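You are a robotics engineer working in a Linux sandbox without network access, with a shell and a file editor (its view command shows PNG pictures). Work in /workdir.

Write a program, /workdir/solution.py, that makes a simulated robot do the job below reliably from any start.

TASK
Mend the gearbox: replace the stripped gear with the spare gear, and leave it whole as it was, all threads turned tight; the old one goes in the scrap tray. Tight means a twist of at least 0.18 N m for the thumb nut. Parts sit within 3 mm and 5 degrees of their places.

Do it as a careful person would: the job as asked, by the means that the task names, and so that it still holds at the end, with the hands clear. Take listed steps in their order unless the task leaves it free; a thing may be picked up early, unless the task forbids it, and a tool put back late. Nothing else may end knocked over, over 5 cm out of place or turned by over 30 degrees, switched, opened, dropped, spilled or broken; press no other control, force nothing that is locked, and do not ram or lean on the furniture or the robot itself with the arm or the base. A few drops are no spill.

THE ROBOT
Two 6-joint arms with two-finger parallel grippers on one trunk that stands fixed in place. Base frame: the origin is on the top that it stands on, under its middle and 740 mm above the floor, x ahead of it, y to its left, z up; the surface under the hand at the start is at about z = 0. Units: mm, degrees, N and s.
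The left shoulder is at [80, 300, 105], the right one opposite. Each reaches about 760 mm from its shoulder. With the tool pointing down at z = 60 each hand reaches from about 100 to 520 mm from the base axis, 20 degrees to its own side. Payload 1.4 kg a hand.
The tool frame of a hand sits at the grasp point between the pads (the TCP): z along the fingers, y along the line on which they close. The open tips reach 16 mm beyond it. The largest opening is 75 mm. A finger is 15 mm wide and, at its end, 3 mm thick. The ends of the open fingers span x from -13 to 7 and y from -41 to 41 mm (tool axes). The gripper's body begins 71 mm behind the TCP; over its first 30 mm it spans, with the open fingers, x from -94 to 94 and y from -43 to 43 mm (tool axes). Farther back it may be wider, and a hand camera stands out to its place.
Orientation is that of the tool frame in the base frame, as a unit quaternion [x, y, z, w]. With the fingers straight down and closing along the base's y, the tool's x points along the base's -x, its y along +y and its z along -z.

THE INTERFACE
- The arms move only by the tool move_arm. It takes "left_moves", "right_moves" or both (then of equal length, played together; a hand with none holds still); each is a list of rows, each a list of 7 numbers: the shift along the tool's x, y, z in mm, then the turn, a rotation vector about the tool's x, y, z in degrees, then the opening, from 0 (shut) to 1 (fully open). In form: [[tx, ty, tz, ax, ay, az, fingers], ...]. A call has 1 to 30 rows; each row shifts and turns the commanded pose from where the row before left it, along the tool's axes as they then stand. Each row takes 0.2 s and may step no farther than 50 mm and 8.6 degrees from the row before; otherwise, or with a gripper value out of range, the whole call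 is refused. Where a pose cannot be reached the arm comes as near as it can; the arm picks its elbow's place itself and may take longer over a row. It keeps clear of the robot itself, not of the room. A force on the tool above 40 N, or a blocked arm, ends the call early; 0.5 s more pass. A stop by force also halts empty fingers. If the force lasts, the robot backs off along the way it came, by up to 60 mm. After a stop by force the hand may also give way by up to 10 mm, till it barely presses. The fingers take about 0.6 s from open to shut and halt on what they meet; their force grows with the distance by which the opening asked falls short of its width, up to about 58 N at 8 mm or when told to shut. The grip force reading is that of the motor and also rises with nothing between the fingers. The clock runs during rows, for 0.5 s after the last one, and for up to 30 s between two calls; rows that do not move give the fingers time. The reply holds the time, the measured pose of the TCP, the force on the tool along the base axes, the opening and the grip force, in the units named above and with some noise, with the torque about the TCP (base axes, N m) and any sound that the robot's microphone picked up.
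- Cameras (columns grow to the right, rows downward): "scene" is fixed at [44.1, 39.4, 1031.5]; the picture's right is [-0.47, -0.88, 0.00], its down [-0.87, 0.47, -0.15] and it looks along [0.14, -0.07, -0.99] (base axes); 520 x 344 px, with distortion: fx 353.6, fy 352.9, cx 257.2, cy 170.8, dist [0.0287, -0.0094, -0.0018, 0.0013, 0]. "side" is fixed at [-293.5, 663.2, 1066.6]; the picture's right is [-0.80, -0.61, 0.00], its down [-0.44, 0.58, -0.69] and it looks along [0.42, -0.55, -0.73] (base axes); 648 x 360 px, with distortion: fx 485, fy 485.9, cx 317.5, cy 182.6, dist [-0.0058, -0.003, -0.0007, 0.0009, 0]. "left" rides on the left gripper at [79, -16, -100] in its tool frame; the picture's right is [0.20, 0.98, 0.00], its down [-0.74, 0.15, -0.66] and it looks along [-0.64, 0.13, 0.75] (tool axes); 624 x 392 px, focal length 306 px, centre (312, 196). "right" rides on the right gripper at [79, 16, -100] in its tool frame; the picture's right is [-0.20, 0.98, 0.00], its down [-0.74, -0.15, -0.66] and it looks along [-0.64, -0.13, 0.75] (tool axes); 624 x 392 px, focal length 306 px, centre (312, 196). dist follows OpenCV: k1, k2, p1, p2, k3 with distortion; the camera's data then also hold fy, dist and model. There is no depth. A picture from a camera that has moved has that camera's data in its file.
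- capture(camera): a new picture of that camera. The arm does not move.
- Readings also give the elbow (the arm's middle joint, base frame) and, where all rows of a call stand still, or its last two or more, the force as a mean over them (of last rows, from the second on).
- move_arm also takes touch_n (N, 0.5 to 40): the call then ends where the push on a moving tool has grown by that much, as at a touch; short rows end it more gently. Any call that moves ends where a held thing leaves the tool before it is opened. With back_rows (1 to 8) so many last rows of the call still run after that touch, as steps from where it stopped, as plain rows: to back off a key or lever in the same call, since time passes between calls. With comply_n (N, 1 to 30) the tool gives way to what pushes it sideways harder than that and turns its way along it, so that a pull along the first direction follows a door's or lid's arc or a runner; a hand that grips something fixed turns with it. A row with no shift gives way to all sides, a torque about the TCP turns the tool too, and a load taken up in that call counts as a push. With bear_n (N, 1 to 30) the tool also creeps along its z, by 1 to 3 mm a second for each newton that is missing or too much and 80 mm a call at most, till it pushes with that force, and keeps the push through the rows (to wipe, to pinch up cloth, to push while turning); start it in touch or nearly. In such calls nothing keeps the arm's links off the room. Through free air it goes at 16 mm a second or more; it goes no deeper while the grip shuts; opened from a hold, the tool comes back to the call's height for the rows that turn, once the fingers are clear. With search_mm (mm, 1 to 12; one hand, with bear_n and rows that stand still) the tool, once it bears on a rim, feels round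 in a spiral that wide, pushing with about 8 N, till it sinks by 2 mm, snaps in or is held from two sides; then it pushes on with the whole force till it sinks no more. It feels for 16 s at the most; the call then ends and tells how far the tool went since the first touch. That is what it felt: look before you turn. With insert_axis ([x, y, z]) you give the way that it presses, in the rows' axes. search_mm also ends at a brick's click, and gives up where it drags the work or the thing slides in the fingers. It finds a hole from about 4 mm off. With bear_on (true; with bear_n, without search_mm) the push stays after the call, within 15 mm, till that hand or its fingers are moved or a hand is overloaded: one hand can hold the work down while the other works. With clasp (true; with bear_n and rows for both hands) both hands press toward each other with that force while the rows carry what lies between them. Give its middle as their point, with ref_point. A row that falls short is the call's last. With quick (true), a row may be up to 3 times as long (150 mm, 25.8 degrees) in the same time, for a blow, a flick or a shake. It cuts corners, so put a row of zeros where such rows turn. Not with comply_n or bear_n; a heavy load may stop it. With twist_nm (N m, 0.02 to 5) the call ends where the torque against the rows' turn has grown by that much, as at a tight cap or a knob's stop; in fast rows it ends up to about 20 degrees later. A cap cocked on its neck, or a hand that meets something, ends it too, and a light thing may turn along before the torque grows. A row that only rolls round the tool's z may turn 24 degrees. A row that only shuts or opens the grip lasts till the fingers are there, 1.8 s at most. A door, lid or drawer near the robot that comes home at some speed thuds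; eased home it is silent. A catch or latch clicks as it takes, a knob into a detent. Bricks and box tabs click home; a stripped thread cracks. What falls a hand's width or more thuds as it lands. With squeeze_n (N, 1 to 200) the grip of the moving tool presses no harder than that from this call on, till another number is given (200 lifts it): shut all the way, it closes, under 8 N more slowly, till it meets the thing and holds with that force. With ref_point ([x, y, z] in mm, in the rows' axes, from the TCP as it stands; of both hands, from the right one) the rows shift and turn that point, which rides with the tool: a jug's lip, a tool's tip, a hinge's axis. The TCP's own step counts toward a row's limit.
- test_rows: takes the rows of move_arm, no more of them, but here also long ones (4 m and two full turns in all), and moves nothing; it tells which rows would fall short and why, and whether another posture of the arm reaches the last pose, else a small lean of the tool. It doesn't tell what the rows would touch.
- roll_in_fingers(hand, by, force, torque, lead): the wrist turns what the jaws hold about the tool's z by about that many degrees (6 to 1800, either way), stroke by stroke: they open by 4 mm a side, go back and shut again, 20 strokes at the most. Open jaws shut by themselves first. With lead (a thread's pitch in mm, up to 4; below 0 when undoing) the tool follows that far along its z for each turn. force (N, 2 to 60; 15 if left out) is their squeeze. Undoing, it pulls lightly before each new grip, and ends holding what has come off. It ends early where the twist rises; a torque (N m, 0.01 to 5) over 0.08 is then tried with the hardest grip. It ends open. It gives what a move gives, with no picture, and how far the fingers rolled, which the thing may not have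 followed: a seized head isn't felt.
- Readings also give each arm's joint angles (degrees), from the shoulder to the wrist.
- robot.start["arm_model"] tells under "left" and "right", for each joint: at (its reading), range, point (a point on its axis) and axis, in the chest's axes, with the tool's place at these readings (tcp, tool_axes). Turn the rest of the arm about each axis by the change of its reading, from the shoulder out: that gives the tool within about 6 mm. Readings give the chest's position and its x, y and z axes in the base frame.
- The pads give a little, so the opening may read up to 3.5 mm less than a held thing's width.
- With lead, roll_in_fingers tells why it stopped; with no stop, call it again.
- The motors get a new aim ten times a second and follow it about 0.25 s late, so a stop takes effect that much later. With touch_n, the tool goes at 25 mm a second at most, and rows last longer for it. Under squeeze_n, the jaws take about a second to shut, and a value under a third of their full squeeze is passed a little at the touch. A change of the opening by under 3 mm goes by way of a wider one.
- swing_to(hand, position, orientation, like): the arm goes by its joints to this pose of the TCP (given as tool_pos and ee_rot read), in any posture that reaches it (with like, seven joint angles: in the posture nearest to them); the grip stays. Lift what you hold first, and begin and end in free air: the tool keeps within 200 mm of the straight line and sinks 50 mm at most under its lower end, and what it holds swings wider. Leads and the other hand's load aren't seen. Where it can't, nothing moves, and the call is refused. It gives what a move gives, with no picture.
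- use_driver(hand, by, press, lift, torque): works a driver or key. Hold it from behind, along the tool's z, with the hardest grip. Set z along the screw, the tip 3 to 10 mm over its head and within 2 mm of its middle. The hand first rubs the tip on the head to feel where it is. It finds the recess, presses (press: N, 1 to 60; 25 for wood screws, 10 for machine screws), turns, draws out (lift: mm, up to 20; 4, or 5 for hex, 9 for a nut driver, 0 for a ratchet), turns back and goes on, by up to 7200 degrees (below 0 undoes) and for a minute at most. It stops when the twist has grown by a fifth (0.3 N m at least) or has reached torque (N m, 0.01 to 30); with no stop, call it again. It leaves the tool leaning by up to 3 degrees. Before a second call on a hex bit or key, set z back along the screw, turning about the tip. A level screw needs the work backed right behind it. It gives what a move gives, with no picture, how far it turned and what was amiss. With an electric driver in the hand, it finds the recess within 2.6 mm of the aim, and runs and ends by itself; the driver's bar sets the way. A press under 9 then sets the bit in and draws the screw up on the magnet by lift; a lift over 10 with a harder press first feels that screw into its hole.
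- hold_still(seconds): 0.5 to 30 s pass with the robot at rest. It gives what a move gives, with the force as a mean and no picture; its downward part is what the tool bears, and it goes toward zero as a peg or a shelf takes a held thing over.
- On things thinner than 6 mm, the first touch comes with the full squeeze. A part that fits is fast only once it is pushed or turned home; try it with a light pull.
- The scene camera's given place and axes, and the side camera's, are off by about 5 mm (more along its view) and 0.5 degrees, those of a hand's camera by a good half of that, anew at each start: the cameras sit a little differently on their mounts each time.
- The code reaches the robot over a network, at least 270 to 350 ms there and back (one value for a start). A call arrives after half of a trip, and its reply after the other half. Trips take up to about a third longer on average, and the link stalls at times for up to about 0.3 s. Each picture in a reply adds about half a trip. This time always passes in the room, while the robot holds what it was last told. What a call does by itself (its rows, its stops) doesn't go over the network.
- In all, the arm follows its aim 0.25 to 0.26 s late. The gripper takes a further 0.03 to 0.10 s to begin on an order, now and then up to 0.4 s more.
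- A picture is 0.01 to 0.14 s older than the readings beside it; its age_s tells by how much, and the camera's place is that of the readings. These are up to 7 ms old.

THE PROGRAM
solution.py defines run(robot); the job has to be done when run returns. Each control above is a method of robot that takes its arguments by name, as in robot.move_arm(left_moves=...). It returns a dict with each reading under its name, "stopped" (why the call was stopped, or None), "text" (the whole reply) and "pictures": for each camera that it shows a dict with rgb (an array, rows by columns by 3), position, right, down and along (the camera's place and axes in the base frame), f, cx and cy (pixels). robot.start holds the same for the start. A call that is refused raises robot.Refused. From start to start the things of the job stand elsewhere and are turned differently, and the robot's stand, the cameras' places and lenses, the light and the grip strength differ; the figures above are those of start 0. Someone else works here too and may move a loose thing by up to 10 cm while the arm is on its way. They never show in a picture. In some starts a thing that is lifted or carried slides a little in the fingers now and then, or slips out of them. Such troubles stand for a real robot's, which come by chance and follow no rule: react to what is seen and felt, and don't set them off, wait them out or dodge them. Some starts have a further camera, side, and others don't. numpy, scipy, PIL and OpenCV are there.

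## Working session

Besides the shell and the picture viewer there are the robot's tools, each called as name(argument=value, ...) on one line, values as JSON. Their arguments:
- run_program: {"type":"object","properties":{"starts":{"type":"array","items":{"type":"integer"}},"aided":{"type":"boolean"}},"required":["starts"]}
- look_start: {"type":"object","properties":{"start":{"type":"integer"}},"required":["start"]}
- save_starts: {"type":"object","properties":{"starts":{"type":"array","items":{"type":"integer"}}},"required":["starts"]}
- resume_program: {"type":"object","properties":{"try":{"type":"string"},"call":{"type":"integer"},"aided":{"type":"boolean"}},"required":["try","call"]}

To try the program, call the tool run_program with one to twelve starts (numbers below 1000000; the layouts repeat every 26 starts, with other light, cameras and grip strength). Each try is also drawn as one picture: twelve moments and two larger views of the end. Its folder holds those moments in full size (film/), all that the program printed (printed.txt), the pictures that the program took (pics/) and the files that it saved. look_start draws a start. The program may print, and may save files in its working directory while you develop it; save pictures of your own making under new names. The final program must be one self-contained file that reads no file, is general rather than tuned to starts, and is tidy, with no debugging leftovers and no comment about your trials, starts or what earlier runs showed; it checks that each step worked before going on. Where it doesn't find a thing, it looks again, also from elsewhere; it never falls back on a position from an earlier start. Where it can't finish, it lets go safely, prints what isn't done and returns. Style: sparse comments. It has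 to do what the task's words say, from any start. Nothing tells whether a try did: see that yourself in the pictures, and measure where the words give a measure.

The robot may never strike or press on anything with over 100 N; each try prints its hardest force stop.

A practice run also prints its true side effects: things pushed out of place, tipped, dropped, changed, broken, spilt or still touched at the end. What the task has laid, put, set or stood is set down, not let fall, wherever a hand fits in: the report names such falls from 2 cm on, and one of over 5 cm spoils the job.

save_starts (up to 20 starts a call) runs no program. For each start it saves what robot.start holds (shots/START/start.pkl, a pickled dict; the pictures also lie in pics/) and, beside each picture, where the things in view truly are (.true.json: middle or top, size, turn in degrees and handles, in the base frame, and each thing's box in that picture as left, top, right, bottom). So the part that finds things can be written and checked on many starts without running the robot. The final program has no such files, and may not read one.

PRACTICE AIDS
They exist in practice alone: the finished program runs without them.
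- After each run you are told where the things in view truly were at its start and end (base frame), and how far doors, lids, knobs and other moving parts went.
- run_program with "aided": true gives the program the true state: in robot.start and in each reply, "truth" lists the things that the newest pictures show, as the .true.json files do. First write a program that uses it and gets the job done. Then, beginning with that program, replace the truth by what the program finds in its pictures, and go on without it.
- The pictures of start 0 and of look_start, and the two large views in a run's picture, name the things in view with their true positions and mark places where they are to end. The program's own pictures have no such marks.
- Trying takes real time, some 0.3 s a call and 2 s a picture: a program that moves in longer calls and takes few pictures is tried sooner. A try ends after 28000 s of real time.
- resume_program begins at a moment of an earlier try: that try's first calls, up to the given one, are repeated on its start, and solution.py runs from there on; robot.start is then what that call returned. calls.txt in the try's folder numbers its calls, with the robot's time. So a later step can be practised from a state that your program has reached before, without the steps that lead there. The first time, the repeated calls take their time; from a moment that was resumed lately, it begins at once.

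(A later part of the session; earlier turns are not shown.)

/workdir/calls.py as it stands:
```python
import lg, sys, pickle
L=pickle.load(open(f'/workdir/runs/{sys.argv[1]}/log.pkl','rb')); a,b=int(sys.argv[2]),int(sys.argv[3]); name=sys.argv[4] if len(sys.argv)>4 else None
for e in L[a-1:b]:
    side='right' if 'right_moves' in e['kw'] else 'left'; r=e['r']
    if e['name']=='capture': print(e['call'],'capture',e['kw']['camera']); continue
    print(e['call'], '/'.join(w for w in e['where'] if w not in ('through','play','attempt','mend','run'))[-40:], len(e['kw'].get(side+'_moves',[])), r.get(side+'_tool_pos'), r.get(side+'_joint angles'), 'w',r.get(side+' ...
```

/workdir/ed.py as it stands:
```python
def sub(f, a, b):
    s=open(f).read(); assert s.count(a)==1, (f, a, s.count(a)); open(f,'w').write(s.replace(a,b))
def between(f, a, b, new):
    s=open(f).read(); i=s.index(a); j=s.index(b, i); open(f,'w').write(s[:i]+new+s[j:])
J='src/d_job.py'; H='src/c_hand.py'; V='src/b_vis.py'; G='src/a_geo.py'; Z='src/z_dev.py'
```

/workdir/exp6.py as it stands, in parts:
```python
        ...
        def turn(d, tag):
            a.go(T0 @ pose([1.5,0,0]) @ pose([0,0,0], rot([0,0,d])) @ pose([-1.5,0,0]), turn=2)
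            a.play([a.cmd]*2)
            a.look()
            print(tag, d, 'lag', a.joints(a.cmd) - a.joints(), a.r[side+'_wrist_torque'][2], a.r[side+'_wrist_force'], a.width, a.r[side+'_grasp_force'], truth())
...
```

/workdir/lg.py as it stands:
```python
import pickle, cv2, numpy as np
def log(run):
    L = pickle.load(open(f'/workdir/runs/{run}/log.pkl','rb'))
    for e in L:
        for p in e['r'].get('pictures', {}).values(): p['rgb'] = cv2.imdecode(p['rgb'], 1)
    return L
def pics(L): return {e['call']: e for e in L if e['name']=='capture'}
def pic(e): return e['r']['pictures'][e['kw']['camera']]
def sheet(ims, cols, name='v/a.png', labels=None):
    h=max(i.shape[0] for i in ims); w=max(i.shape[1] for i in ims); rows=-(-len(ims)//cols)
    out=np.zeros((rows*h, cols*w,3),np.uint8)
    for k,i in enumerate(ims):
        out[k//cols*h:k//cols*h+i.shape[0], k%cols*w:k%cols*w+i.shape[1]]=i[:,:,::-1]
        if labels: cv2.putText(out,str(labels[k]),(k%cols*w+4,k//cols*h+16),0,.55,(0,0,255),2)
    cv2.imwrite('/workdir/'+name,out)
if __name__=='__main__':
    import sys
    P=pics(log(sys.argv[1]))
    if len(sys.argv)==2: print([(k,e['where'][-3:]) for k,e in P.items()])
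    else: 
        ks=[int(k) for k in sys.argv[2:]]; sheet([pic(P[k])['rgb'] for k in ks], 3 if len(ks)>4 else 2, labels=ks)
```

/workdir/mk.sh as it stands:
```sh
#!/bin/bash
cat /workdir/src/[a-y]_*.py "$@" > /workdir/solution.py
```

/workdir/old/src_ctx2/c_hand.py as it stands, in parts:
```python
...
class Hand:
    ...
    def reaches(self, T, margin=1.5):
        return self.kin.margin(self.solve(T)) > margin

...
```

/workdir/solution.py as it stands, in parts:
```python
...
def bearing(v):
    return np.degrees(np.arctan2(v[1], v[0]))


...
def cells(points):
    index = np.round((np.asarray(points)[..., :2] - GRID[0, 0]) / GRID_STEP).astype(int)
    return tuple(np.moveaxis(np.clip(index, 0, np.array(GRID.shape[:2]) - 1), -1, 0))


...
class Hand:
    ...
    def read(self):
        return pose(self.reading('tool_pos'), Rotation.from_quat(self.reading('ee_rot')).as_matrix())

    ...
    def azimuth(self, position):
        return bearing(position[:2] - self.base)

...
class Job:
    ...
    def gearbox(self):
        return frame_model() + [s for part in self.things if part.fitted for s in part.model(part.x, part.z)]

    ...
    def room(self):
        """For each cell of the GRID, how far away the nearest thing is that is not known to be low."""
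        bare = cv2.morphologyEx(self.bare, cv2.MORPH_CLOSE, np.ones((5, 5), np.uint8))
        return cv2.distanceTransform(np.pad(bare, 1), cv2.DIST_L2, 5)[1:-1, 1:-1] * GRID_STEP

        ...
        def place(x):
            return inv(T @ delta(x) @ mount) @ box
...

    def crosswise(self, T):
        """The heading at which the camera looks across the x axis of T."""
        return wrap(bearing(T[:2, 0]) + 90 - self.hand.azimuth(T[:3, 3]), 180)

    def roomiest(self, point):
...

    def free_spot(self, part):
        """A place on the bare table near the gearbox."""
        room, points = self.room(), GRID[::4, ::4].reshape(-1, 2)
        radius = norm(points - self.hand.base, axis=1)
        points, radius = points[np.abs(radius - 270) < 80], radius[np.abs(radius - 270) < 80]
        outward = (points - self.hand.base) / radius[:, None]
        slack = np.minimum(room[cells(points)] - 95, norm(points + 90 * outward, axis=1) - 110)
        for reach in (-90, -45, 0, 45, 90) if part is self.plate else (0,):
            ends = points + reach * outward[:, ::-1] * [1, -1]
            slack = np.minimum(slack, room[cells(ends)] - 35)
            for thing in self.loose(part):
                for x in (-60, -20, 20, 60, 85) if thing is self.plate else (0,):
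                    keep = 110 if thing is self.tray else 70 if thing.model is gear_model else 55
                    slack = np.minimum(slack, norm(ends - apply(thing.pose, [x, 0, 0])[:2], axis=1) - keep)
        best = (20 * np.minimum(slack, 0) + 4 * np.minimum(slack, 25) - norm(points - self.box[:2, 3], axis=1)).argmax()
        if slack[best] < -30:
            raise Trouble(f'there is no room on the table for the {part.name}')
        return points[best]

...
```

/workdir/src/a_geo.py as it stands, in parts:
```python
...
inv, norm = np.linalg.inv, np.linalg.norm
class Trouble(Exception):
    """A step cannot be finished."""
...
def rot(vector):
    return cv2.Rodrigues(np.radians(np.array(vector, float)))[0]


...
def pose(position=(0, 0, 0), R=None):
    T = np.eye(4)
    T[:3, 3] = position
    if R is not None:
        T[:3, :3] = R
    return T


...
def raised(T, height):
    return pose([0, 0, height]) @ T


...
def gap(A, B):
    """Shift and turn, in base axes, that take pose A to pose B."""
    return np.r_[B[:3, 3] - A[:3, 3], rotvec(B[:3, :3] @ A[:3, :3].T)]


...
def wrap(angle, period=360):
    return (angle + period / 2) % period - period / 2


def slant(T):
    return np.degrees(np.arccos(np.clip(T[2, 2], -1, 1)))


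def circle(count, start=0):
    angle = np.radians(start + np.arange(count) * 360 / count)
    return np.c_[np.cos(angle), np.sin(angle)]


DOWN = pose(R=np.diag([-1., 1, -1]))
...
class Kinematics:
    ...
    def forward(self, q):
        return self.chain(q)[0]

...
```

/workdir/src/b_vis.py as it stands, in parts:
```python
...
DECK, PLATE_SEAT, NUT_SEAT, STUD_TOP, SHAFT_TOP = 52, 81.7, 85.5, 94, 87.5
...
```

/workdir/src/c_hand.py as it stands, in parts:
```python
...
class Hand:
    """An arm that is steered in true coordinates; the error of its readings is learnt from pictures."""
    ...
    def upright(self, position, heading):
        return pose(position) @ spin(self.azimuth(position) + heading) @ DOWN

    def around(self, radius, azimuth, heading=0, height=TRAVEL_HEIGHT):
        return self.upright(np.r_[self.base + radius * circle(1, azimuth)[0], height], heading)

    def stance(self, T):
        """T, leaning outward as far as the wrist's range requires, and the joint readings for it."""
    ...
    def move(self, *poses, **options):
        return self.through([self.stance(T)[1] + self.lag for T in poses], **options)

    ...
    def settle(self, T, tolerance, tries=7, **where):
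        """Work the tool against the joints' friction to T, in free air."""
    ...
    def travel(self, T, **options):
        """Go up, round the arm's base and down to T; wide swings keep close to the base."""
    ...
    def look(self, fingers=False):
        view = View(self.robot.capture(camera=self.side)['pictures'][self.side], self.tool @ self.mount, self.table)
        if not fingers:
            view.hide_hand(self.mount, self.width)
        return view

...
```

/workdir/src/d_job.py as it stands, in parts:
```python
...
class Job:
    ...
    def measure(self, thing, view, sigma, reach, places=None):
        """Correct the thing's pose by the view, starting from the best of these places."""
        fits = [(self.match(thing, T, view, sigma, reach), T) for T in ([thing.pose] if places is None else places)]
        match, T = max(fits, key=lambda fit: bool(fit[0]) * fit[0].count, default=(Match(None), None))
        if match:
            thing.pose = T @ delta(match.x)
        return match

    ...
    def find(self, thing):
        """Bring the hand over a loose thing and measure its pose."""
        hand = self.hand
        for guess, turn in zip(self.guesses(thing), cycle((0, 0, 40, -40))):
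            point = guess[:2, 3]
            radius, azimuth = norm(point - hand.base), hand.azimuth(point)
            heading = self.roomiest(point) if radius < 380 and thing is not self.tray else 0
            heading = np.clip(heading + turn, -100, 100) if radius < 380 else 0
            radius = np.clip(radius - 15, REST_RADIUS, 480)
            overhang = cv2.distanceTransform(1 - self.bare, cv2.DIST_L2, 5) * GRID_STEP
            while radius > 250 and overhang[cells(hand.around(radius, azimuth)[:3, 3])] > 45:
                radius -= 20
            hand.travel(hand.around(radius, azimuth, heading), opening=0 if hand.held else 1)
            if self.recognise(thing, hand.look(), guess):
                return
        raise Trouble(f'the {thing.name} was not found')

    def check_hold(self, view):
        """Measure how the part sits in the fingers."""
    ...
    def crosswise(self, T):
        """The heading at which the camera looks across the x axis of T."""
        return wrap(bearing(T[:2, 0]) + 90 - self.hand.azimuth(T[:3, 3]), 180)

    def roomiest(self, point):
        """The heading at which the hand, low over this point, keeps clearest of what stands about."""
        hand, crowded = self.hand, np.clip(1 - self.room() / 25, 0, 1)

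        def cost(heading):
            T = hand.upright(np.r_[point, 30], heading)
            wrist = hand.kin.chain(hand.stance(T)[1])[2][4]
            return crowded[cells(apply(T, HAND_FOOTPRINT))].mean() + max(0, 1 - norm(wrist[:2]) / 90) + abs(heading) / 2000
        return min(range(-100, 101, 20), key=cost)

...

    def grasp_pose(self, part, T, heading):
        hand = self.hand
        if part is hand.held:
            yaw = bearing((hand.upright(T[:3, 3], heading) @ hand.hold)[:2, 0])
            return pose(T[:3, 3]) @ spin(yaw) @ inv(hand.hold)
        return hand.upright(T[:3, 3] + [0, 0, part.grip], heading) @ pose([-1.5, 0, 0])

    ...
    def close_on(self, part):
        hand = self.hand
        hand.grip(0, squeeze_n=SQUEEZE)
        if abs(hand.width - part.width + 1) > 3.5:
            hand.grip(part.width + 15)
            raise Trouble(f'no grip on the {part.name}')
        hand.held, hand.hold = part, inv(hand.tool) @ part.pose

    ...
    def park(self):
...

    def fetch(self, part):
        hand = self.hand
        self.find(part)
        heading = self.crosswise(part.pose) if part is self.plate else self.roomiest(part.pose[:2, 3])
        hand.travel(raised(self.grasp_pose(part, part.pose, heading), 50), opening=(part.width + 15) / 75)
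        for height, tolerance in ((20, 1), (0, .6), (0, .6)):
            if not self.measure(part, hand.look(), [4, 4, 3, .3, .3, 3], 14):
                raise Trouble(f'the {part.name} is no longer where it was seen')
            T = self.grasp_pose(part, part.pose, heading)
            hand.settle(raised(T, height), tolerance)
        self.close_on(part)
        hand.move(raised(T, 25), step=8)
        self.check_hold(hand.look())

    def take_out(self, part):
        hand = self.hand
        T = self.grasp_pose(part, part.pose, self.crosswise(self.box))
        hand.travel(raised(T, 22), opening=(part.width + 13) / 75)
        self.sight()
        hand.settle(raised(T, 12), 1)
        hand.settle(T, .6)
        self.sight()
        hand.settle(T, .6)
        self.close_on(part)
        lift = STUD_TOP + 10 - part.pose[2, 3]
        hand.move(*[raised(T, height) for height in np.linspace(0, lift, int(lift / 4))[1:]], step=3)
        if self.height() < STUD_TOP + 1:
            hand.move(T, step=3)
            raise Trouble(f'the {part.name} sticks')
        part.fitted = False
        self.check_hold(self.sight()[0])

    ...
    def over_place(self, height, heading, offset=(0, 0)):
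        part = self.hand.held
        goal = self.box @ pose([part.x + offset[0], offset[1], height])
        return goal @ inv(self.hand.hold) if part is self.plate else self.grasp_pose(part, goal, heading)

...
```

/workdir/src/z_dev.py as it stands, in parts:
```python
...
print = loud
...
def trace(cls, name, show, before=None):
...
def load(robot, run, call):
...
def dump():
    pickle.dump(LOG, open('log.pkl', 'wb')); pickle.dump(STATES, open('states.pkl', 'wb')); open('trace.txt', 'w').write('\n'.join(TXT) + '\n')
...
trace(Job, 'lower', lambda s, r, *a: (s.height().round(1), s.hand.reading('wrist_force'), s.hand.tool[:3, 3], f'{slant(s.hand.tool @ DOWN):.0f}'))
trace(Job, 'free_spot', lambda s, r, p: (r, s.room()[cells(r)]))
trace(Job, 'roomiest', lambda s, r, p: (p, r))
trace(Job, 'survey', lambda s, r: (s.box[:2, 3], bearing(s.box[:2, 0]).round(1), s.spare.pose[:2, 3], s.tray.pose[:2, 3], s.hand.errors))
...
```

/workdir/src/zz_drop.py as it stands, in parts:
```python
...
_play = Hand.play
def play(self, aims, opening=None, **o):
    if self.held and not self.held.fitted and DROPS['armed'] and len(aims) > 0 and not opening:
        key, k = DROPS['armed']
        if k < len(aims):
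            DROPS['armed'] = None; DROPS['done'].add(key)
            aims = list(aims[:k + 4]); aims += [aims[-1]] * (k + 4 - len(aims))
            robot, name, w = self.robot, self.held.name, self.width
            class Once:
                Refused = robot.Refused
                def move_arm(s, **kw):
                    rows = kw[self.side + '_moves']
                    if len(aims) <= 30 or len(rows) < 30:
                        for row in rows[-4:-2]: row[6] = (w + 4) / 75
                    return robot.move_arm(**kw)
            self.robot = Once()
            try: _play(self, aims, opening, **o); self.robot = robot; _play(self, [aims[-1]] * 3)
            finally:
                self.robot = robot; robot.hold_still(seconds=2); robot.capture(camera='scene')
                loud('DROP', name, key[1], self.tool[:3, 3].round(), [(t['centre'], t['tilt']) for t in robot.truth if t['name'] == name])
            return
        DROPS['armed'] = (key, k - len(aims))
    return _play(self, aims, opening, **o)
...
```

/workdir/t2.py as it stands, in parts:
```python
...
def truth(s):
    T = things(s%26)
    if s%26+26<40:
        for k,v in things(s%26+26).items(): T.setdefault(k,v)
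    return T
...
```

```bash
cd /workdir && head -24 runs/021_start77/trace.txt | cut -c1-260; python3 calls.py 021_start77 18 28 spare | cut -c1-250; python3 calls.py 021_start25 18 28 spare | cut -c1-250; python3 - <<'EOF'
import pickle
for s in (77,25,51):
    L=pickle.load(open(f'/workdir/runs/021_start{s}/log.pkl','rb')); print(L[0]['r']['chest position'], L[0]['r'].get('chest axes'))
EOF
```

```text
[8 20s] check_camera [  77.98   17.54 -100.81] [-0.16 -0.05  5.12]
[10 24s] sight 0.91 325 [10.55  0.78 -1.19  2.43  2.24  1.84]
[12 29s] sight 0.92 229 [-0.25 -1.53 -0.93 -0.56  0.08 -0.26]
[14 37s] sight 0.91 237 [ 0.31  2.64  1.29 -0.01  0.14  0.11]
[16 37s] survey [ 318.19 -147.86] -45.5 [ 183. -343.] [158.49 -10.73] [ 0.41 -0.86  1.65  1.14  2.27  2.16 -2.49  2.9   2.12 -1.19 -0.   -0.15 -0.06  0.28  0.02]
[16 37s] == find spare gear
[16 37s] roomiest [ 183. -343.] 0
[18 45s] measure spare gear True 1.00 42 [ 2.31 -0.88 -1.25 -0.01 -0.01  0.  ] [ 180.69 -342.12   -1.25] tilt 0.0 ([195.0, -342.0, 14.0], -116.0, 0)
[18 45s] roomiest [ 180.69 -342.12] 0
[20 47s] measure spare gear True 0.95 40 [ 0.15 -0.56 -0.59 -0.01 -0.03  0.  ] [ 180.54 -341.56   -1.84] tilt 0.0 ([195.0, -342.0, 14.0], -116.0, 0)
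[21 49s]   !! ["right hand out of reach, approached as far as the arm can: row 3 (row 3: the arm would meet the robot's body; short by 9.0 mm and 0.0 degrees)"]
[22 49s] 0 the right arm does not get to [ 197. -345.   52.] ([195.0, -342.0, 14.0], -116.0, 0)
[22 49s] == find spare gear
[22 49s] roomiest [ 180.54 -341.56] 0
[24 51s] measure spare gear True 1.00 42 [-0.57 -0.55 -0.86  0.   -0.02  0.  ] [ 180.8  -341.01   -0.86] tilt 0.0 ([195.0, -342.0, 14.0], -116.0, 0)
[24 51s] roomiest [ 180.8  -341.01] 0
[26 54s] measure spare gear True 0.98 41 [-0.02  0.4  -0.9   0.02 -0.02  0.  ] [ 180.52 -341.31   -1.76] tilt 0.0 ([195.0, -342.0, 14.0], -116.0, 0)
[27 56s]   !! ["right hand out of reach, approached as far as the arm can: row 2 (row 2: the arm would meet the robot's body; short by 5.0 mm and 0.0 degrees)"]
[28 56s] 1 the right arm does not get to [ 196. -345.   51.] ([195.0, -342.0, 14.0], -116.0, 0)
[28 56s] == find spare gear
[28 56s] roomiest [ 180.52 -341.31] 0
[30 58s] measure spare gear True 0.98 41 [-0.61  0.41  0.38  0.   -0.   -0.  ] [ 180.66 -342.03   -1.38] tilt 0.0 ([195.0, -342.0, 14.0], -116.0, 0)
[30 58s] roomiest [ 180.66 -342.03] 0
[32 60s] measure spare gear True 1.00 42 [ 0.63 -0.56 -0.68  0.   -0.02  0.  ] [ 180.6  -341.19   -2.06] tilt 0.1 ([195.0, -342.0, 14.0], -116.0, 0)
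18 capture right
19 ain/_run_code/<module>/fetch/travel/move 5 [196.3, -345.7, 84.6] [-20.2, -20.8, 0.0, 130.3, 68.0, 87.8, -2.9] w 32.6 0.1 [0.8, -0.4, 1.7] -0.02 ([195.0, -342.0, 14.0], -116.0, 0)
20 capture right
21 /_run_code/<module>/fetch/settle/correct 4 [197.6, -345.5, 71.8] [-20.0, -19.7, 0.0, 132.6, 65.0, 87.9, -2.6] w 32.6 0.1 [1.2, -1.4, 1.1] 0.02 ([195.0, -342.0, 14.0], -116.0, 0)
22 capture scene
23 run_code/<module>/fetch/find/travel/move 5 [195.3, -343.2, 145.6] [-19.6, -20.4, 0.0, 116.3, 82.2, 87.8, -2.1] w 75.0 0.1 [0.2, -0.8, -1.8] -0.01 ([195.0, -342.0, 14.0], -116.0, 0)
24 capture right
25 ain/_run_code/<module>/fetch/travel/move 5 [196.9, -343.8, 85.7] [-19.5, -20.5, 0.0, 129.9, 68.4, 87.8, -2.5] w 32.0 0.1 [0.9, -0.6, 2.1] -0.01 ([195.0, -342.0, 14.0], -116.0, 0)
26 capture right
27 /_run_code/<module>/fetch/settle/correct 4 [196.3, -343.9, 74.5] [-19.6, -20.4, 0.0, 132.4, 65.7, 87.8, -2.5] w 32.0 0.2 [-0.5, -0.5, 0.2] -0.03 ([195.0, -342.0, 14.0], -116.0, 0)
28 capture scene
18 run_code/<module>/fetch/find/travel/move 8 [189.6, -343.6, 149.6] [-40.1, -32.5, 0.0, 122.4, 86.6, 87.4, 76.3] w 75.0 0.1 [0.9, 2.5, -3.7] 0.0 ([195.0, -342.0, 14.0], -116.0, 0)
19 capture right
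20 ain/_run_code/<module>/fetch/travel/move 5 [195.4, -345.5, 89.3] [-39.1, -31.1, 0.0, 135.6, 73.6, 87.6, 77.2] w 32.2 0.1 [0.2, -1.7, 3.4] -0.01 ([195.0, -342.0, 14.0], -116.0, 0)
21 capture right
22 /_run_code/<module>/fetch/settle/correct 4 [195.3, -345.9, 54.3] [-38.8, -30.2, 0.0, 143.1, 65.3, 87.8, 77.4] w 32.2 0.0 [-4.1, 0.4, -1.9] 0.06 ([195.0, -342.0, 14.0], -116.0, 0)
23 capture right
24 /_run_code/<module>/fetch/settle/correct 2 [195.3, -345.9, 35.5] [-38.7, -28.4, 0.0, 146.7, 60.5, 88.0, 77.1] w 32.2 0.1 [1.1, 0.9, 1.5] -0.05 ([195.0, -342.0, 14.0], -116.0, 0)
25 capture right
26 /_run_code/<module>/fetch/settle/correct 1 [193.9, -344.8, 34.9] [-38.6, -29.2, 0.0, 147.1, 60.5, 88.0, 77.2] w 32.2 0.1 [0.4, -1.1, 0.5] -0.03 ([195.0, -342.0, 14.0], -116.0, 0)
27 /_run_code/<module>/fetch/settle/correct 1 [193.8, -345.1, 34.5] [-38.8, -28.9, 0.0, 147.1, 60.5, 88.0, 77.2] w 32.2 0.1 [-1.0, 1.0, -1.0] 0.02 ([195.0, -342.0, 14.0], -116.0, 0)
28 /_run_code/<module>/fetch/settle/correct 1 [194.0, -346.0, 35.2] [-39.2, -29.2, 0.0, 147.1, 60.4, 87.8, 76.7] w 32.2 0.0 [-2.3, 1.9, -2.5] 0.03 ([195.0, -342.0, 14.0], -116.0, 0)
[0.0, 0.0, 104.9] [[1.0, 0.0, 0.0], [0.0, 1.0, 0.0], [0.0, 0.0, 1.0]]
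[-0.0, 0.1, 105.0] [[1.0, 0.0, 0.0], [0.0, 1.0, 0.0], [0.0, 0.0, 1.0]]
[0.1, 0.1, 105.1] [[1.0, 0.0, 0.0], [0.0, 1.0, 0.0], [0.0, 0.0, 1.0]]
```

```bash
cd /workdir && cat > src/zz_t.py <<'EOF'


def run(robot):
    import re
    res = {}
    for side in ('right',):
        h = Hand(robot, side)
        first = True
        for az in (-90, -60, -20, 20, 60, 90, 110):
            for r in (80, 100, 120, 140, 160, 190, 220):
                line = ''
                for hd in range(-100, 101, 25):
                    try: top, low = [h.kin.forward(h.stance(h.around(r, az, hd, z))[1]) for z in (145, 19)]
                    except Trouble: line += '?'; continue
                    way = [h.command, h.around(250, az / 2, hd / 2), h.around(max(r, 160), az, hd), top, low]
                    rows = [[*np.round(gap(pose(), inv(a) @ b), 1).tolist(), .5] for a, b in zip(way, way[1:])]
                    t = robot.test_rows(**{side + '_moves': rows})
                    if first or (r == 120 and hd == 0 and az == -20): real_print({k: v for k, v in t.items() if k != 'pictures'}); first = False
                    res[az, r, hd] = t['text']
                    line += '.' if 'short' not in t['text'] else 'T' if 'row 3' in t['text'] else 'x'
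                real_print(az, r, line, end=' | ')
            real_print()
    pickle.dump(res, open('res.pkl', 'wb'))
EOF
./mk.sh src/z_dev.py src/zz_t.py
```

```text
(no output)
```

run_program(starts=[77], aided=true)

```text
start 77: the program ran to its end; ended at 119 s after 399 calls; force stops 0; side effects: none; picture: runs/022_start77/film.png
truly, at the start (base frame, mm): output gear middle [349.0, -166.0, 66.0], turned -45.0 degrees; spare gear middle [195.0, -342.0, 14.0], turned -116.0 degrees; bearing plate middle [330.0, -146.0, 87.0], turned -45.0 degrees; thumb nut middle [279.0, -95.0, 92.0], turned -45.0 degrees; thumb nut middle [381.0, -197.0, 92.0], turned -45.0 degrees; stripped gear middle [323.0, -139.0, 66.0], turned -45.0 degrees; scrap top [169.0, -10.0, 4.0], turned -21.0 degrees; gearbox leaflet middle [441.0, 31.0, 133.0], turned -55.0 degrees; scrap tray middle [169.0, -10.0, 14.0], turned -21.0 degrees
truly, at the end (base frame, mm): output gear middle [349.0, -166.0, 66.0], turned -45.0 degrees; spare gear middle [195.0, -342.0, 14.0], turned -116.0 degrees; bearing plate middle [330.0, -146.0, 87.0], turned -45.0 degrees; thumb nut middle [279.0, -95.0, 92.0], turned -45.0 degrees; thumb nut middle [381.0, -197.0, 92.0], turned -45.0 degrees; stripped gear middle [323.0, -139.0, 66.0], turned -45.0 degrees; scrap top [169.0, -10.0, 4.0], turned -21.0 degrees; gearbox leaflet middle [441.0, 31.0, 133.0], turned -55.0 degrees; scrap tray middle [169.0, -10.0, 14.0], turned -21.0 degrees
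x.xx | -60 140 xxx.xx..x | -60 160 x...x.... | -60 190 ......... | -60 220 ......... | 
-20 80 ??TxxxT?? | -20 100 ?xxxxxxx? | {'stopped': None, 'text': "right hand would fall short: row 4 (row 4: the arm would meet the robot's body; short by 68.0 mm and 0.0 degrees; no clear posture reaches the last pose from here; it does with the tool turned by [-13.0, 27.0, 0.0] degrees about the base axes)", 'right hand would fall short': "row 4 (row 4: the arm would meet the robot's body; short by 68.0 mm and 0.0 degrees; no clear posture reaches the last pose from here; it does with the tool turned by [-13.0, 27.0, 0.0] degrees about the base axes)", 'truth': [{'name': 'output gear', 'centre': [349.0, -166.0, 66.0], 'size': [57.0, 57.0, 28.0], 'yaw': -45.0, 'tilt': 0, 'foot_top_z': [52.0, 80.0]}, {'name': 'spare gear', 'centre': [195.0, -342.0, 14.0], 'size': [48.0, 48.0, 28.0], 'yaw': -116.0, 'tilt': 0, 'foot_top_z': [0.0, 28.0]}, {'name': 'bearing plate', 'centre': [330.0, -146.0, 87.0], 'size': [168.0, 28.0, 13.0], 'yaw': -45.0, 'tilt': 0, 'foot_top_z': [81.0, 94.0]}, {'name': 'thumb nut', 'centre': [279.0, -95.0, 92.0], 'size': [25.0, 25.0, 14.0], 'yaw': -45.0, 'tilt': 0, 'foot_top_z': [85.0, 99.0]}, {'name': 'thumb nut', 'centre': [381.0, -197.0, 92.0], 'size': [25.0, 25.0, 14.0], 'yaw': -45.0, 'tilt': 0, 'foot_top_z': [85.0, 99.0]}, {'name': 'stripped gear', 'centre': [323.0, -139.0, 66.0], 'size': [48.0, 48.0, 28.0], 'yaw': -45.0, 'tilt': 0, 'foot_top_z': [52.0, 80.0]}, {'name': 'scrap', 'top': [169.0, -10.0, 4.0], 'size': [114.0, 94.0], 'yaw': -21.0}, {'name': 'gearbox leaflet', 'centre': [441.0, 31.0, 133.0], 'size': [420.0, 193.0, 265.0], 'yaw': -55.0, 'tilt': 0, 'foot_top_z': [0.0, 265.0]}, {'name': 'scrap tray', 'centre': [169.0, -10.0, 14.0], 'size': [120.0, 100.0, 28.0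], 'yaw': -21.0, 'tilt': 0, 'foot_top_z': [0.0, 28.0]}]}
-20 120 xx..xx.xx | -20 140 ....xx... | -20 160 ....xx... | -20 190 ......... | -20 220 ......... | 
20 80 ??TxxxT?? | 20 100 ?xxxxxxx? | 20 120 xx..xx.xx | 20 140 ....xx... | 20 160 ....xx... | 20 190 ......... | 20 220 ......... | 
60 80 ??TxxxT?? | 60 100 ?xxxxxxx? | 60 120 xx..xxxxx | 60 140 x...xxxxx | 60 160 ....x...x | 60 190 ......... | 60 220 ......... | 
90 80 ??TxxxT?? | 90 100 ?xxxxxxx? | 90 120 xxxxxxxxx | 90 140 xxx.xxxxx | 90 160 xx.....xx | 90 190 ....xxxx. | 90 220 .xxxxxxxx | 
110 80 ??TxxxT?? | 110 100 ?xxxxxxx? | 110 120 xxxxxx.xx | 110 140 xxx.xx.xx | 110 160 xx.xxx..x | 110 190 ..xxxxx.. | 110 220 xxxxxxxxx |
```

```bash
cd /workdir && python3 - <<'EOF'
import pickle,re
R=pickle.load(open('runs/022_start77/res.pkl','rb'))
for az in (-90,-60,-20,20,60,90,110):
    print('az',az)
    for r in (80,100,120,140,160,190,220):
        out=[]
        for hd in range(-100,101,25):
            t=R.get((az,r,hd))
            if t is None: out.append('    ?  '); continue
            m=re.findall(r'row (\d): ([^;]*); short by ([\d.]+) mm and ([\d.]+)',t)
            if not m: out.append('    .  '); continue
            k=m[-1]; why='B' if 'body' in k[1] else 'J' if 'joint' in k[1] else 'S' if 'itself' in k[1] else '*'
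            out.append(f"{''.join(x[0] for x in m):>2}{why}{float(k[2]):3.0f} ")
        print(f'{r:4}',*out)
print(set(x for t in R.values() for x in re.findall(r'row \d: ([^;]*);',t)))
print(R[20,220,0])
EOF
```

```text
az -90
  80     ?       ?    3B 13   4B112   4B105   4B110   3B 12      ?       ?  
 100     ?    4B124   4B 99   4B 54   4B 83   4B 80   4B107   4B121      ?  
 120  4B 77   4B 65   4B 53   4B 54   4B 63   4B 64   4B 56   4B 61   4B 77 
 140  4B 55   4B 55   4B 53      .    4B 46   4B 47   4B 55   4B 56   4B 56 
 160  4B 22   4B 17      .       .    4B 15   4B  4      .    4B 15   4B 22 
 190     .       .       .       .       .       .       .       .       .  
 220     .       .       .       .       .       .       .       .       .  
az -60
  80     ?       ?    3B 14   4B 97   4B110   4B111   3B 14      ?       ?  
 100     ?    4B126   4B114   4B 53   4B 88   4B 81   4B109   4B123      ?  
 120  4B 78   4B 68   4B 54   4B 55   4B 66   4B 65      .    4B 64   4B 80 
 140  4B 39   4B 39   4B 37      .    4B 49   4B 47      .       .    4B 28 
 160  4B 13      .       .       .    4B 12      .       .       .       .  
 190     .       .       .       .       .       .       .       .       .  
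 220     .       .       .       .       .       .       .       .       .  
az -20
  80     ?       ?    3B 14   4B103   4B111   4B117   3B 15      ?       ?  
 100     ?    4B122   4B107   4B 16   4B 88   4B 82   4B112   4B122      ?  
 120  4B 83   4B 61      .       .    4B 68   4B 65      .    4B 64   4B 79 
 140     .       .       .       .    4B 48   4B 47      .       .       .  
 160     .       .       .       .    4B 12   4B  5      .       .       .  
 190     .       .       .       .       .       .       .       .       .  
 220     .       .       .       .       .       .       .       .       .  
az 20
  80     ?       ?    3B 16   4B110   4B111   4B109   3B 14      ?       ?  
 100     ?    4B126   4B112   4B 14   4B 88   4B 82   4B110   4B118      ?  
 120  4B 81   4B 68      .       .    4B 68   4B 65      .    4B 57   4B 75 
 140     .       .       .       .    4B 48   4B 47      .       .       .  
 160     .       .       .       .    4B 12   4B  4      .       .       .  
 190     .       .       .       .       .       .       .       .       .  
 220     .       .       .       .       .       .       .       .       .  
az 60
  80     ?       ?    3B 12   4B101   4B112   4B114   3B 10      ?       ?  
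 100     ?    4B124   4B107   4B 14   4B 91   4B 80   4B 79   4B121      ?  
 120  4B 80   4B 67      .       .    4B 67   4B 64   4B 54   4B 62   4B 80 
 140  4B 47      .       .       .    4B 50   4B 46   4B 28   4B 54   4B 40 
 160     .       .       .       .    4B 17      .       .       .    4B 17 
 190     .       .       .       .       .       .       .       .       .  
 220     .       .       .       .       .       .       .       .       .  
az 90
  80     ?       ?    3B 15   4B111   4B109   4B103   3B 13      ?       ?  
 100     ?    4B125   4B112   4B 56   4B 85   4B 76   4B110   4B123      ?  
 120  4B 86   4B 69   4B 56   4B 56   4B 65   4B 59   4B 55   4B 62   4B 81 
 140  4B 57   4B 56   4B 56      .    4B 46   4B 41   4B 54   4B 55   4B 55 
 160  4B 33   4B 24      .       .       .       .       .    4B 21   4B 32 
 190     .       .       .       .    4B 54   4B  8   4B 32   4B 46      .  
 220     .    4B  6   4B 15   4B 37   4B 82   4B120   4B 57   4B126   4B 63 
az 110
  80     ?       ?    3B 14   4B107   4B107   4B105   3B 14      ?       ?  
 100     ?    4B124   4B109   4B 54   4B 83   4B 81   4B107   4B119      ?  
 120  4B 81   4B 66   4B 53   4B 53   4B 61   4B 62      .    4B 60   4B 78 
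 140  4B 55   4B 53   4B 53      .    4B 42   4B 46      .    4B 52   4B 56 
 160  4B 27   4B  8      .    4B 17   4B 63   4B 10      .       .    4B  8 
 190     .       .    4B108   4B124   2B 14   2B 30   2B 40      .       .  
 220  4B 38   4B 90   2B 18   2B 43   2B 66   2B 40   2B 49   2B 66   2B 22 
{"the arm would meet the robot's body"}
every row is in reach
```

```bash
cd /workdir && cat > t13.py <<'EOF'
import pickle, glob, sys, numpy as np, t2
out=[]
for s in range(26):
    T=t2.truth(s); side=1 if T['bearing plate']['centre'][1]>0 else -1; base=np.array([80,300*side]); d=np.array(T['spare gear']['centre'][:2])-base
    out.append(f"{s}:r{np.hypot(*d):.0f},a{-side*np.degrees(np.arctan2(d[1],d[0])):.0f}")
print(*out)
for f in sorted(glob.glob('runs/01[4-7]*/log.pkl')+glob.glob('runs/021*/log.pkl')):
    L=pickle.load(open(f,'rb')); last={}
    for e in L:
        r=e['r']
        if 'left_width' not in r: continue
        for t in r.get('truth',[]):
            n=t['name']
            if n not in ('spare gear','bearing plate','scrap tray','stripped gear') : continue
            c=np.array(t['centre'])
            if n in last:
                p,y=last[n]
                if p[2]<16 and c[2]<16 and np.hypot(*(c-p)[:2])>12 and e['call']-last[n+'c']<30:
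                    b=np.array([80,300*(1 if r['left_tool_pos'][1]<380 else -1)]); d=c[:2]-b
                    print(f.split('/')[1], e['call'], n, p[:2], '->', c[:2], f'd {np.hypot(*(c-p)[:2]):.0f} yaw {t["yaw"]-y:.0f} r {np.hypot(*d):.0f}', e['where'][-6:-3])
            last[n]=(c,t['yaw']); last[n+'c']=e['call']
EOF
python3 t13.py | cut -c1-420
```

```text
0:r188,a3 1:r283,a-16 2:r242,a70 3:r188,a-19 4:r239,a-15 5:r360,a79 6:r221,a74 7:r124,a-41 8:r219,a-26 9:r342,a21 10:r400,a63 11:r204,a-20 12:r159,a29 13:r158,a60 14:r356,a73 15:r184,a73 16:r192,a52 17:r237,a-43 18:r339,a61 19:r337,a8 20:r212,a6 21:r395,a54 22:r186,a102 23:r174,a-31 24:r194,a7 25:r122,a-20
015_start19 200 spare gear [ 414. -256.] -> [ 426. -191.] d 66 yaw -1 r 363 ['pick', 'fetch', 'travel']
015_start19 202 spare gear [ 426. -191.] -> [ 430. -165.] d 26 yaw 0 r 375 ['run', 'mend', 'attempt']
015_start23 213 spare gear [ 229. -389.] -> [ 172. -320.] d 89 yaw -1 r 94 ['pick', 'fetch', 'settle']
015_start8 278 bearing plate [ 406. -334.] -> [ 378. -277.] d 64 yaw -3 r 299 ['pick', 'fetch', 'settle']
016_start37 279 bearing plate [ 339. -489.] -> [ 340. -532.] d 43 yaw 0 r 348 ['pick', 'fetch', 'travel']
016_start37 281 bearing plate [ 340. -532.] -> [ 341. -561.] d 29 yaw 0 r 369 ['run', 'mend', 'attempt']
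016_start39 212 spare gear [ 159. -163.] -> [ 118. -121.] d 59 yaw -4 r 183 ['pick', 'fetch', 'settle']
017_start47 214 spare gear [311. -20.] -> [238.   1.] d 76 yaw -1 r 338 ['pick', 'fetch', 'settle']
017_start48 267 bearing plate [187. -22.] -> [235. -49.] d 55 yaw 4 r 382 ['pick', 'fetch', 'travel']
017_start48 269 bearing plate [235. -49.] -> [255. -61.] d 23 yaw 2 r 401 ['run', 'mend', 'attempt']
017_start55 235 spare gear [257. 362.] -> [308. 333.] d 59 yaw 1 r 230 ['pick', 'fetch', 'settle']
```

```bash
cd /workdir && python3 calls.py 015_start23 213 234 spare | cut -c1-230; python3 - <<'EOF'
import pickle
st=pickle.load(open('/workdir/shots/0/start.pkl','rb')); print(st['arm_model']['right'])
EOF
```

```text
213 odule>/install/pick/fetch/settle/correct 4 [231.5, -384.4, 54.5] [-28.4, -3.4, 0.0, 124.7, 61.1, 87.6, 0.1] w 31.6 0.0 [1.1, -1.2, 1.2] 0.01 ([172.0, -320.0, 14.0], -135.0, 0)
214 capture right
215 _as_main/_run_code/<module>/recover/grip 1 [231.4, -384.3, 54.5] [-28.4, -3.4, 0.0, 124.7, 61.1, 87.6, 0.1] w 31.6 0.0 [0.8, -0.1, 0.5] 0.02 ([172.0, -320.0, 14.0], -135.0, 0)
216 _as_main/_run_code/<module>/recover/move 3 [230.6, -384.3, 77.8] [-28.4, -4.6, 0.0, 120.4, 66.9, 87.6, 0.0] w 31.6 0.1 [0.5, 0.0, -1.3] -0.02 ([172.0, -320.0, 14.0], -135.0, 0)
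217 code/<module>/recover/on_pin/travel/move 20 [279.1, -85.6, 138.2] [38.1, 17.4, 0.0, 82.1, 82.9, 87.3, 35.7] w 74.2 0.0 [0.2, 0.6, 0.6] 0.04 ([172.0, -320.0, 14.0], -135.0, 0)
218 capture right
219 code/<module>/recover/on_pin/travel/move 7 [281.6, -86.8, 137.2] [41.3, 20.1, 0.0, 78.7, 83.9, 87.5, 8.8] w 74.2 0.1 [0.1, -0.1, 1.1] -0.02 ([172.0, -320.0, 14.0], -135.0, 0)
220 capture right
221 ule>/install/pick/fetch/find/travel/move 18 [219.7, -376.6, 146.1] [-28.0, -8.8, 0.0, 108.5, 82.8, 87.7, 0.6] w 74.2 0.2 [1.7, -0.3, 0.7] -0.06 ([172.0, -320.0, 14.0], -135.0, 0)
222 capture right
223 ch/find/guesses/rest/draw_in/travel/move 4 [176.9, -353.2, 148.1] [-27.8, -19.3, 0.0, 115.8, 86.1, 87.6, 0.5] w 74.2 0.0 [2.9, -0.7, 1.7] -0.03 ([172.0, -320.0, 14.0], -135.0, 0)
224 pick/fetch/find/guesses/rest/travel/move 12 [115.5, -406.9, 145.0] [-66.8, -21.2, 0.0, 117.7, 86.0, 87.5, 2.2] w 74.2 0.0 [0.6, 0.2, 1.0] 0.05 ([172.0, -320.0, 14.0], -135.0, 0)
225 capture scene
226 capture side
227 ule>/install/pick/fetch/find/travel/move 14 [190.7, -313.5, 146.5] [-23.5, -23.0, 0.0, 118.7, 86.9, 87.2, 46.3] w 74.2 0.1 [0.2, -1.7, 1.1] 0.01 ([172.0, -320.0, 14.0], -135.0, 0)
228 capture right
229 /<module>/install/pick/fetch/travel/move 5 [173.4, -312.0, 89.4] [-26.5, -27.9, 0.0, 134.4, 76.0, 87.0, 45.2] w 32.7 0.1 [0.5, -0.1, 2.9] -0.04 ([172.0, -320.0, 14.0], -135.0, 0)
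230 capture right
231 odule>/install/pick/fetch/settle/correct 4 [173.0, -313.4, 54.7] [-26.6, -26.1, 0.0, 141.5, 67.6, 87.4, 45.0] w 32.7 0.1 [0.4, 0.1, 0.8] 0.02 ([172.0, -320.0, 14.0], -135.0, 0)
232 capture right
233 odule>/install/pick/fetch/settle/correct 2 [173.8, -314.2, 35.4] [-26.8, -24.7, 0.0, 145.2, 62.4, 87.4, 45.0] w 32.7 0.0 [0.4, 0.8, 2.4] -0.02 ([172.0, -320.0, 14.0], -135.0, 0)
234 odule>/install/pick/fetch/settle/correct 1 [172.6, -313.1, 33.8] [-26.4, -25.4, 0.0, 145.9, 62.1, 87.5, 45.0] w 32.7 0.1 [0.6, -0.5, 0.1] -0.01 ([172.0, -320.0, 14.0], -135.0, 0)
{'at': [0.33, 26.63, 0.0, 73.71, 81.61, 89.79, 0.48], 'range': [[-148.0, 173.0], [-88.0, 118.0], [0.0, 0.0], [2.0, 175.0], [-88.0, 88.0], [2.0, 178.0], [-118.0, 118.0]], 'point': [[60.0, -300.0, -40.9], [80.0, -299.9, 0.0], [80.0, -299.9, 0.0], [198.3, -299.2, 236.0], [450.1, -297.7, 251.1], [487.1, -297.5, 175.8], [446.4, -297.6, 141.9]], 'axis': [[0.0, 0.0, 1.0], [-0.0058, 1.0, 0.0], [0.0, 0.0, 0.0], [-0.0058, 1.0, 0.0], [-0.0058, 1.0, 0.0], [-0.9994, -0.0058, 0.034], [-0.034, 0.0035, -0.9994]], 'slides': [False, False, False, False, False, False, False], 'tcp': [398.0, -297.0, 12.4], 'tool_axes': [[-0.9994, 0.0025, 0.034], [0.0026, 1.0, 0.0034], [-0.034, 0.0035, -0.9994]]}
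```

```bash
cd /workdir && cat > e4.py <<'EOF'
from ed import *
sub(H, """    def play(self, aims""", '''    def reaches(self, T):
        """Whether the arm gets down to T from above, with some room to spare, without meeting the robot itself."""
        around = [pose([*shift, -3]) @ T for shift in 4 * circle(4)]
        try:
            way = [self.command] + [self.kin.forward(self.stance(E)[1] + self.lag) for E in (raised(T, 100), *around)]
        except Trouble:
            return False
        rows = [[*np.round(gap(pose(), inv(A) @ B), 1).tolist(), 1] for A, B in zip(way, way[1:])]
        return 'fall short' not in self.robot.test_rows(**{f'{self.side}_moves': rows})['text']

    def play(self, aims''')
sub(J, '''        """The heading at which the hand, low over this point, keeps clearest of what stands about."""''',
 '''        """Headings, by how well the hand, low over this point, keeps clear of what stands about."""''')
sub(J, "        return min(range(-100, 101, 20), key=cost)", "        return sorted(range(-105, 106, 15), key=cost)")
sub(J, "heading = self.roomiest(point) if radius", "heading = self.roomiest(point)[0] if radius")
sub(J, "def grasp_pose(self, part, T, heading):", "def grasp_pose(self, part, T, heading, lean=0):")
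sub(J, "        return hand.upright(T[:3, 3] + [0, 0, part.grip], heading) @ pose([-1.5, 0, 0])",
       "        return hand.upright(T[:3, 3] + [0, 0, part.grip - 9], heading) @ pose(R=rot([0, lean, 0])) @ pose([-1.5, 0, -9])")
between(J, "    def fetch(self, part):", "    def take_out(", '''    def approach(self, part):
        """The best heading and lean at which the arm gets to a loose part."""
        headings = self.roomiest(part.pose[:2, 3])
        if part is self.plate:
            headings.sort(key=lambda heading: abs(wrap(heading - self.crosswise(part.pose), 180)))
            headings[0] = self.crosswise(part.pose)
        for lean in (0, 15, -15, 30, -30):
            for heading in headings:
                if self.hand.reaches(self.grasp_pose(part, part.pose, heading, lean)):
                    return heading, lean
        raise Trouble(f'the {part.name} lies out of reach')

    def take_up(self, part):
        hand = self.hand
        self.find(part)
        way = self.approach(part)
        hand.travel(raised(self.grasp_pose(part, part.pose, *way), 50), opening=(part.width + 15) / 75)
        for height, tolerance in ((20, 1), (0, .6), (0, .6)):
            if not self.measure(part, hand.look(), [4, 4, 3, .3, .3, 3], 14):
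                raise Trouble(f'the {part.name} is no longer where it was seen')
            T = self.grasp_pose(part, part.pose, *way)
            hand.settle(raised(T, height), tolerance)
        self.close_on(part)
        hand.move(raised(T, 25), step=8)
        self.check_hold(hand.look())

    def fetch(self, part):
        """Take up a loose part; if the grip is of no use for fitting it, set it down elsewhere and take it anew."""
        for _ in range(3):
            self.take_up(part)
            T = self.over_place(STUD_TOP, self.crosswise(self.box))
            if part is self.old or slant(T @ DOWN) < 8 and abs(self.hand.heading(T)) < 100:
                return
            self.park()
        raise Trouble(f'there is no good grip on the {part.name}')

''')
EOF
python3 e4.py; grep -n "def park" -A18 src/d_job.py
```

```text
306:    def park(self):
307-        hand, part = self.hand, self.hand.held
308-        for _ in range(3):
309-            spot = self.free_spot(part)
310-            T = self.grasp_pose(part, pose([*spot, 14]), 0)
311-            hand.travel(raised(T, 20))
312-            if self.check_hold(hand.look()):
313-                T = self.grasp_pose(part, pose([*spot, 14]), 0)
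314-            self.lower(T, 32)
315-            if self.height() < 10:
316-                self.let_go()
317-                hand.move(raised(hand.tool, 35))
318-                self.recognise(part, hand.look(), part.pose)
319-                return
320-            self.bare[norm(GRID - spot, axis=2) < 40] = 0
321-        raise Trouble(f'the {part.name} could not be set down')
322-
323-    def approach(self, part):
324-        """The best heading and lean at which the arm gets to a loose part."""
```

```bash
cd /workdir && cat > e5.py <<'EOF'
from ed import *
sub(J, """            headings.sort(key=lambda heading: abs(wrap(heading - self.crosswise(part.pose), 180)))
            headings[0] = self.crosswise(part.pose)
""", """            usual = self.crosswise(self.box) + self.yaw(part.pose) - self.yaw(self.box)
            headings += [heading for heading in wrap(usual + np.array([0, 180])) if abs(heading) < 105]
            headings.sort(key=lambda heading: abs(wrap(heading - usual, 180)) + abs(wrap(heading - usual)) / 6)
""")
sub(J, '''    def crosswise(self, T):
        """The heading at which the camera looks across the x axis of T."""
        return wrap(bearing(T[:2, 0]) + 90 - self.hand.azimuth(T[:3, 3]), 180)
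''', '''    def yaw(self, T):
        return bearing(T[:2, 0]) - self.hand.azimuth(T[:3, 3])

    @property
    def crosswise(self):
        """The heading at which the camera looks across the gearbox."""
        return wrap(self.yaw(self.box) + 90, 180)

    def misgrip(self):
        """How far the hand would be turned from crosswise, and tilted, were the held part in its place."""
        T = self.over_place(STUD_TOP, self.crosswise)
        return wrap(self.hand.heading(T) - self.crosswise), slant(T @ DOWN)
''')
sub(J, """            T = self.over_place(STUD_TOP, self.crosswise(self.box))
            if part is self.old or slant(T @ DOWN) < 8 and abs(self.hand.heading(T)) < 100:
""", """            turn, tilt = self.misgrip()
            if part is self.old or abs(turn) < 35 and tilt < 8:
""")
s=open(J).read().replace("self.crosswise(self.box)","self.crosswise"); open(J,'w').write(s)
sub(J, """        for _ in range(3):
            spot = self.free_spot(part)
            T = self.grasp_pose(part, pose([*spot, 14]), 0)
            hand.travel(raised(T, 20))
            if self.check_hold(hand.look()):
                T = self.grasp_pose(part, pose([*spot, 14]), 0)
""", """        heading = np.clip(self.misgrip()[0], -90, 90)
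        for _ in range(3):
            spot = self.free_spot(part, heading - self.misgrip()[0])
            T = self.grasp_pose(part, pose([*spot, 14]), heading)
            hand.travel(raised(T, 20))
            if self.check_hold(hand.look()):
                T = self.grasp_pose(part, pose([*spot, 14]), heading)
""")
sub(J, '''    def free_spot(self, part):
        """A place on the bare table near the gearbox."""''', '''    def free_spot(self, part, turn=0):
        """A place on the bare table near the gearbox; the plate is to lie across the arm, but for this turn."""''')
sub(J, "ends = points + reach * outward[:, ::-1] * [1, -1]", "ends = points + reach * outward @ rot([0, 0, 90 - turn])[:2, :2]")
sub(Z, "lambda s, r, p: (r, s.room()[cells(r)]))", "lambda s, r, p, *a: (r, s.room()[cells(r)]))")
sub(Z, "trace(Job, 'roomiest', lambda s, r, p: (p, r))", "trace(Job, 'approach', lambda s, r, p: (p.pose[:2, 3], r))")
EOF
python3 e5.py; ./mk.sh src/z_dev.py; python3 -c "
import solution as S, numpy as np
o=np.array([[1.,0]]); print(o@S.rot([0,0,90-0])[:2,:2], o@S.rot([0,0,90-30])[:2,:2])"
```

```text
[[ 0. -1.]] [[ 0.5  -0.87]]
```

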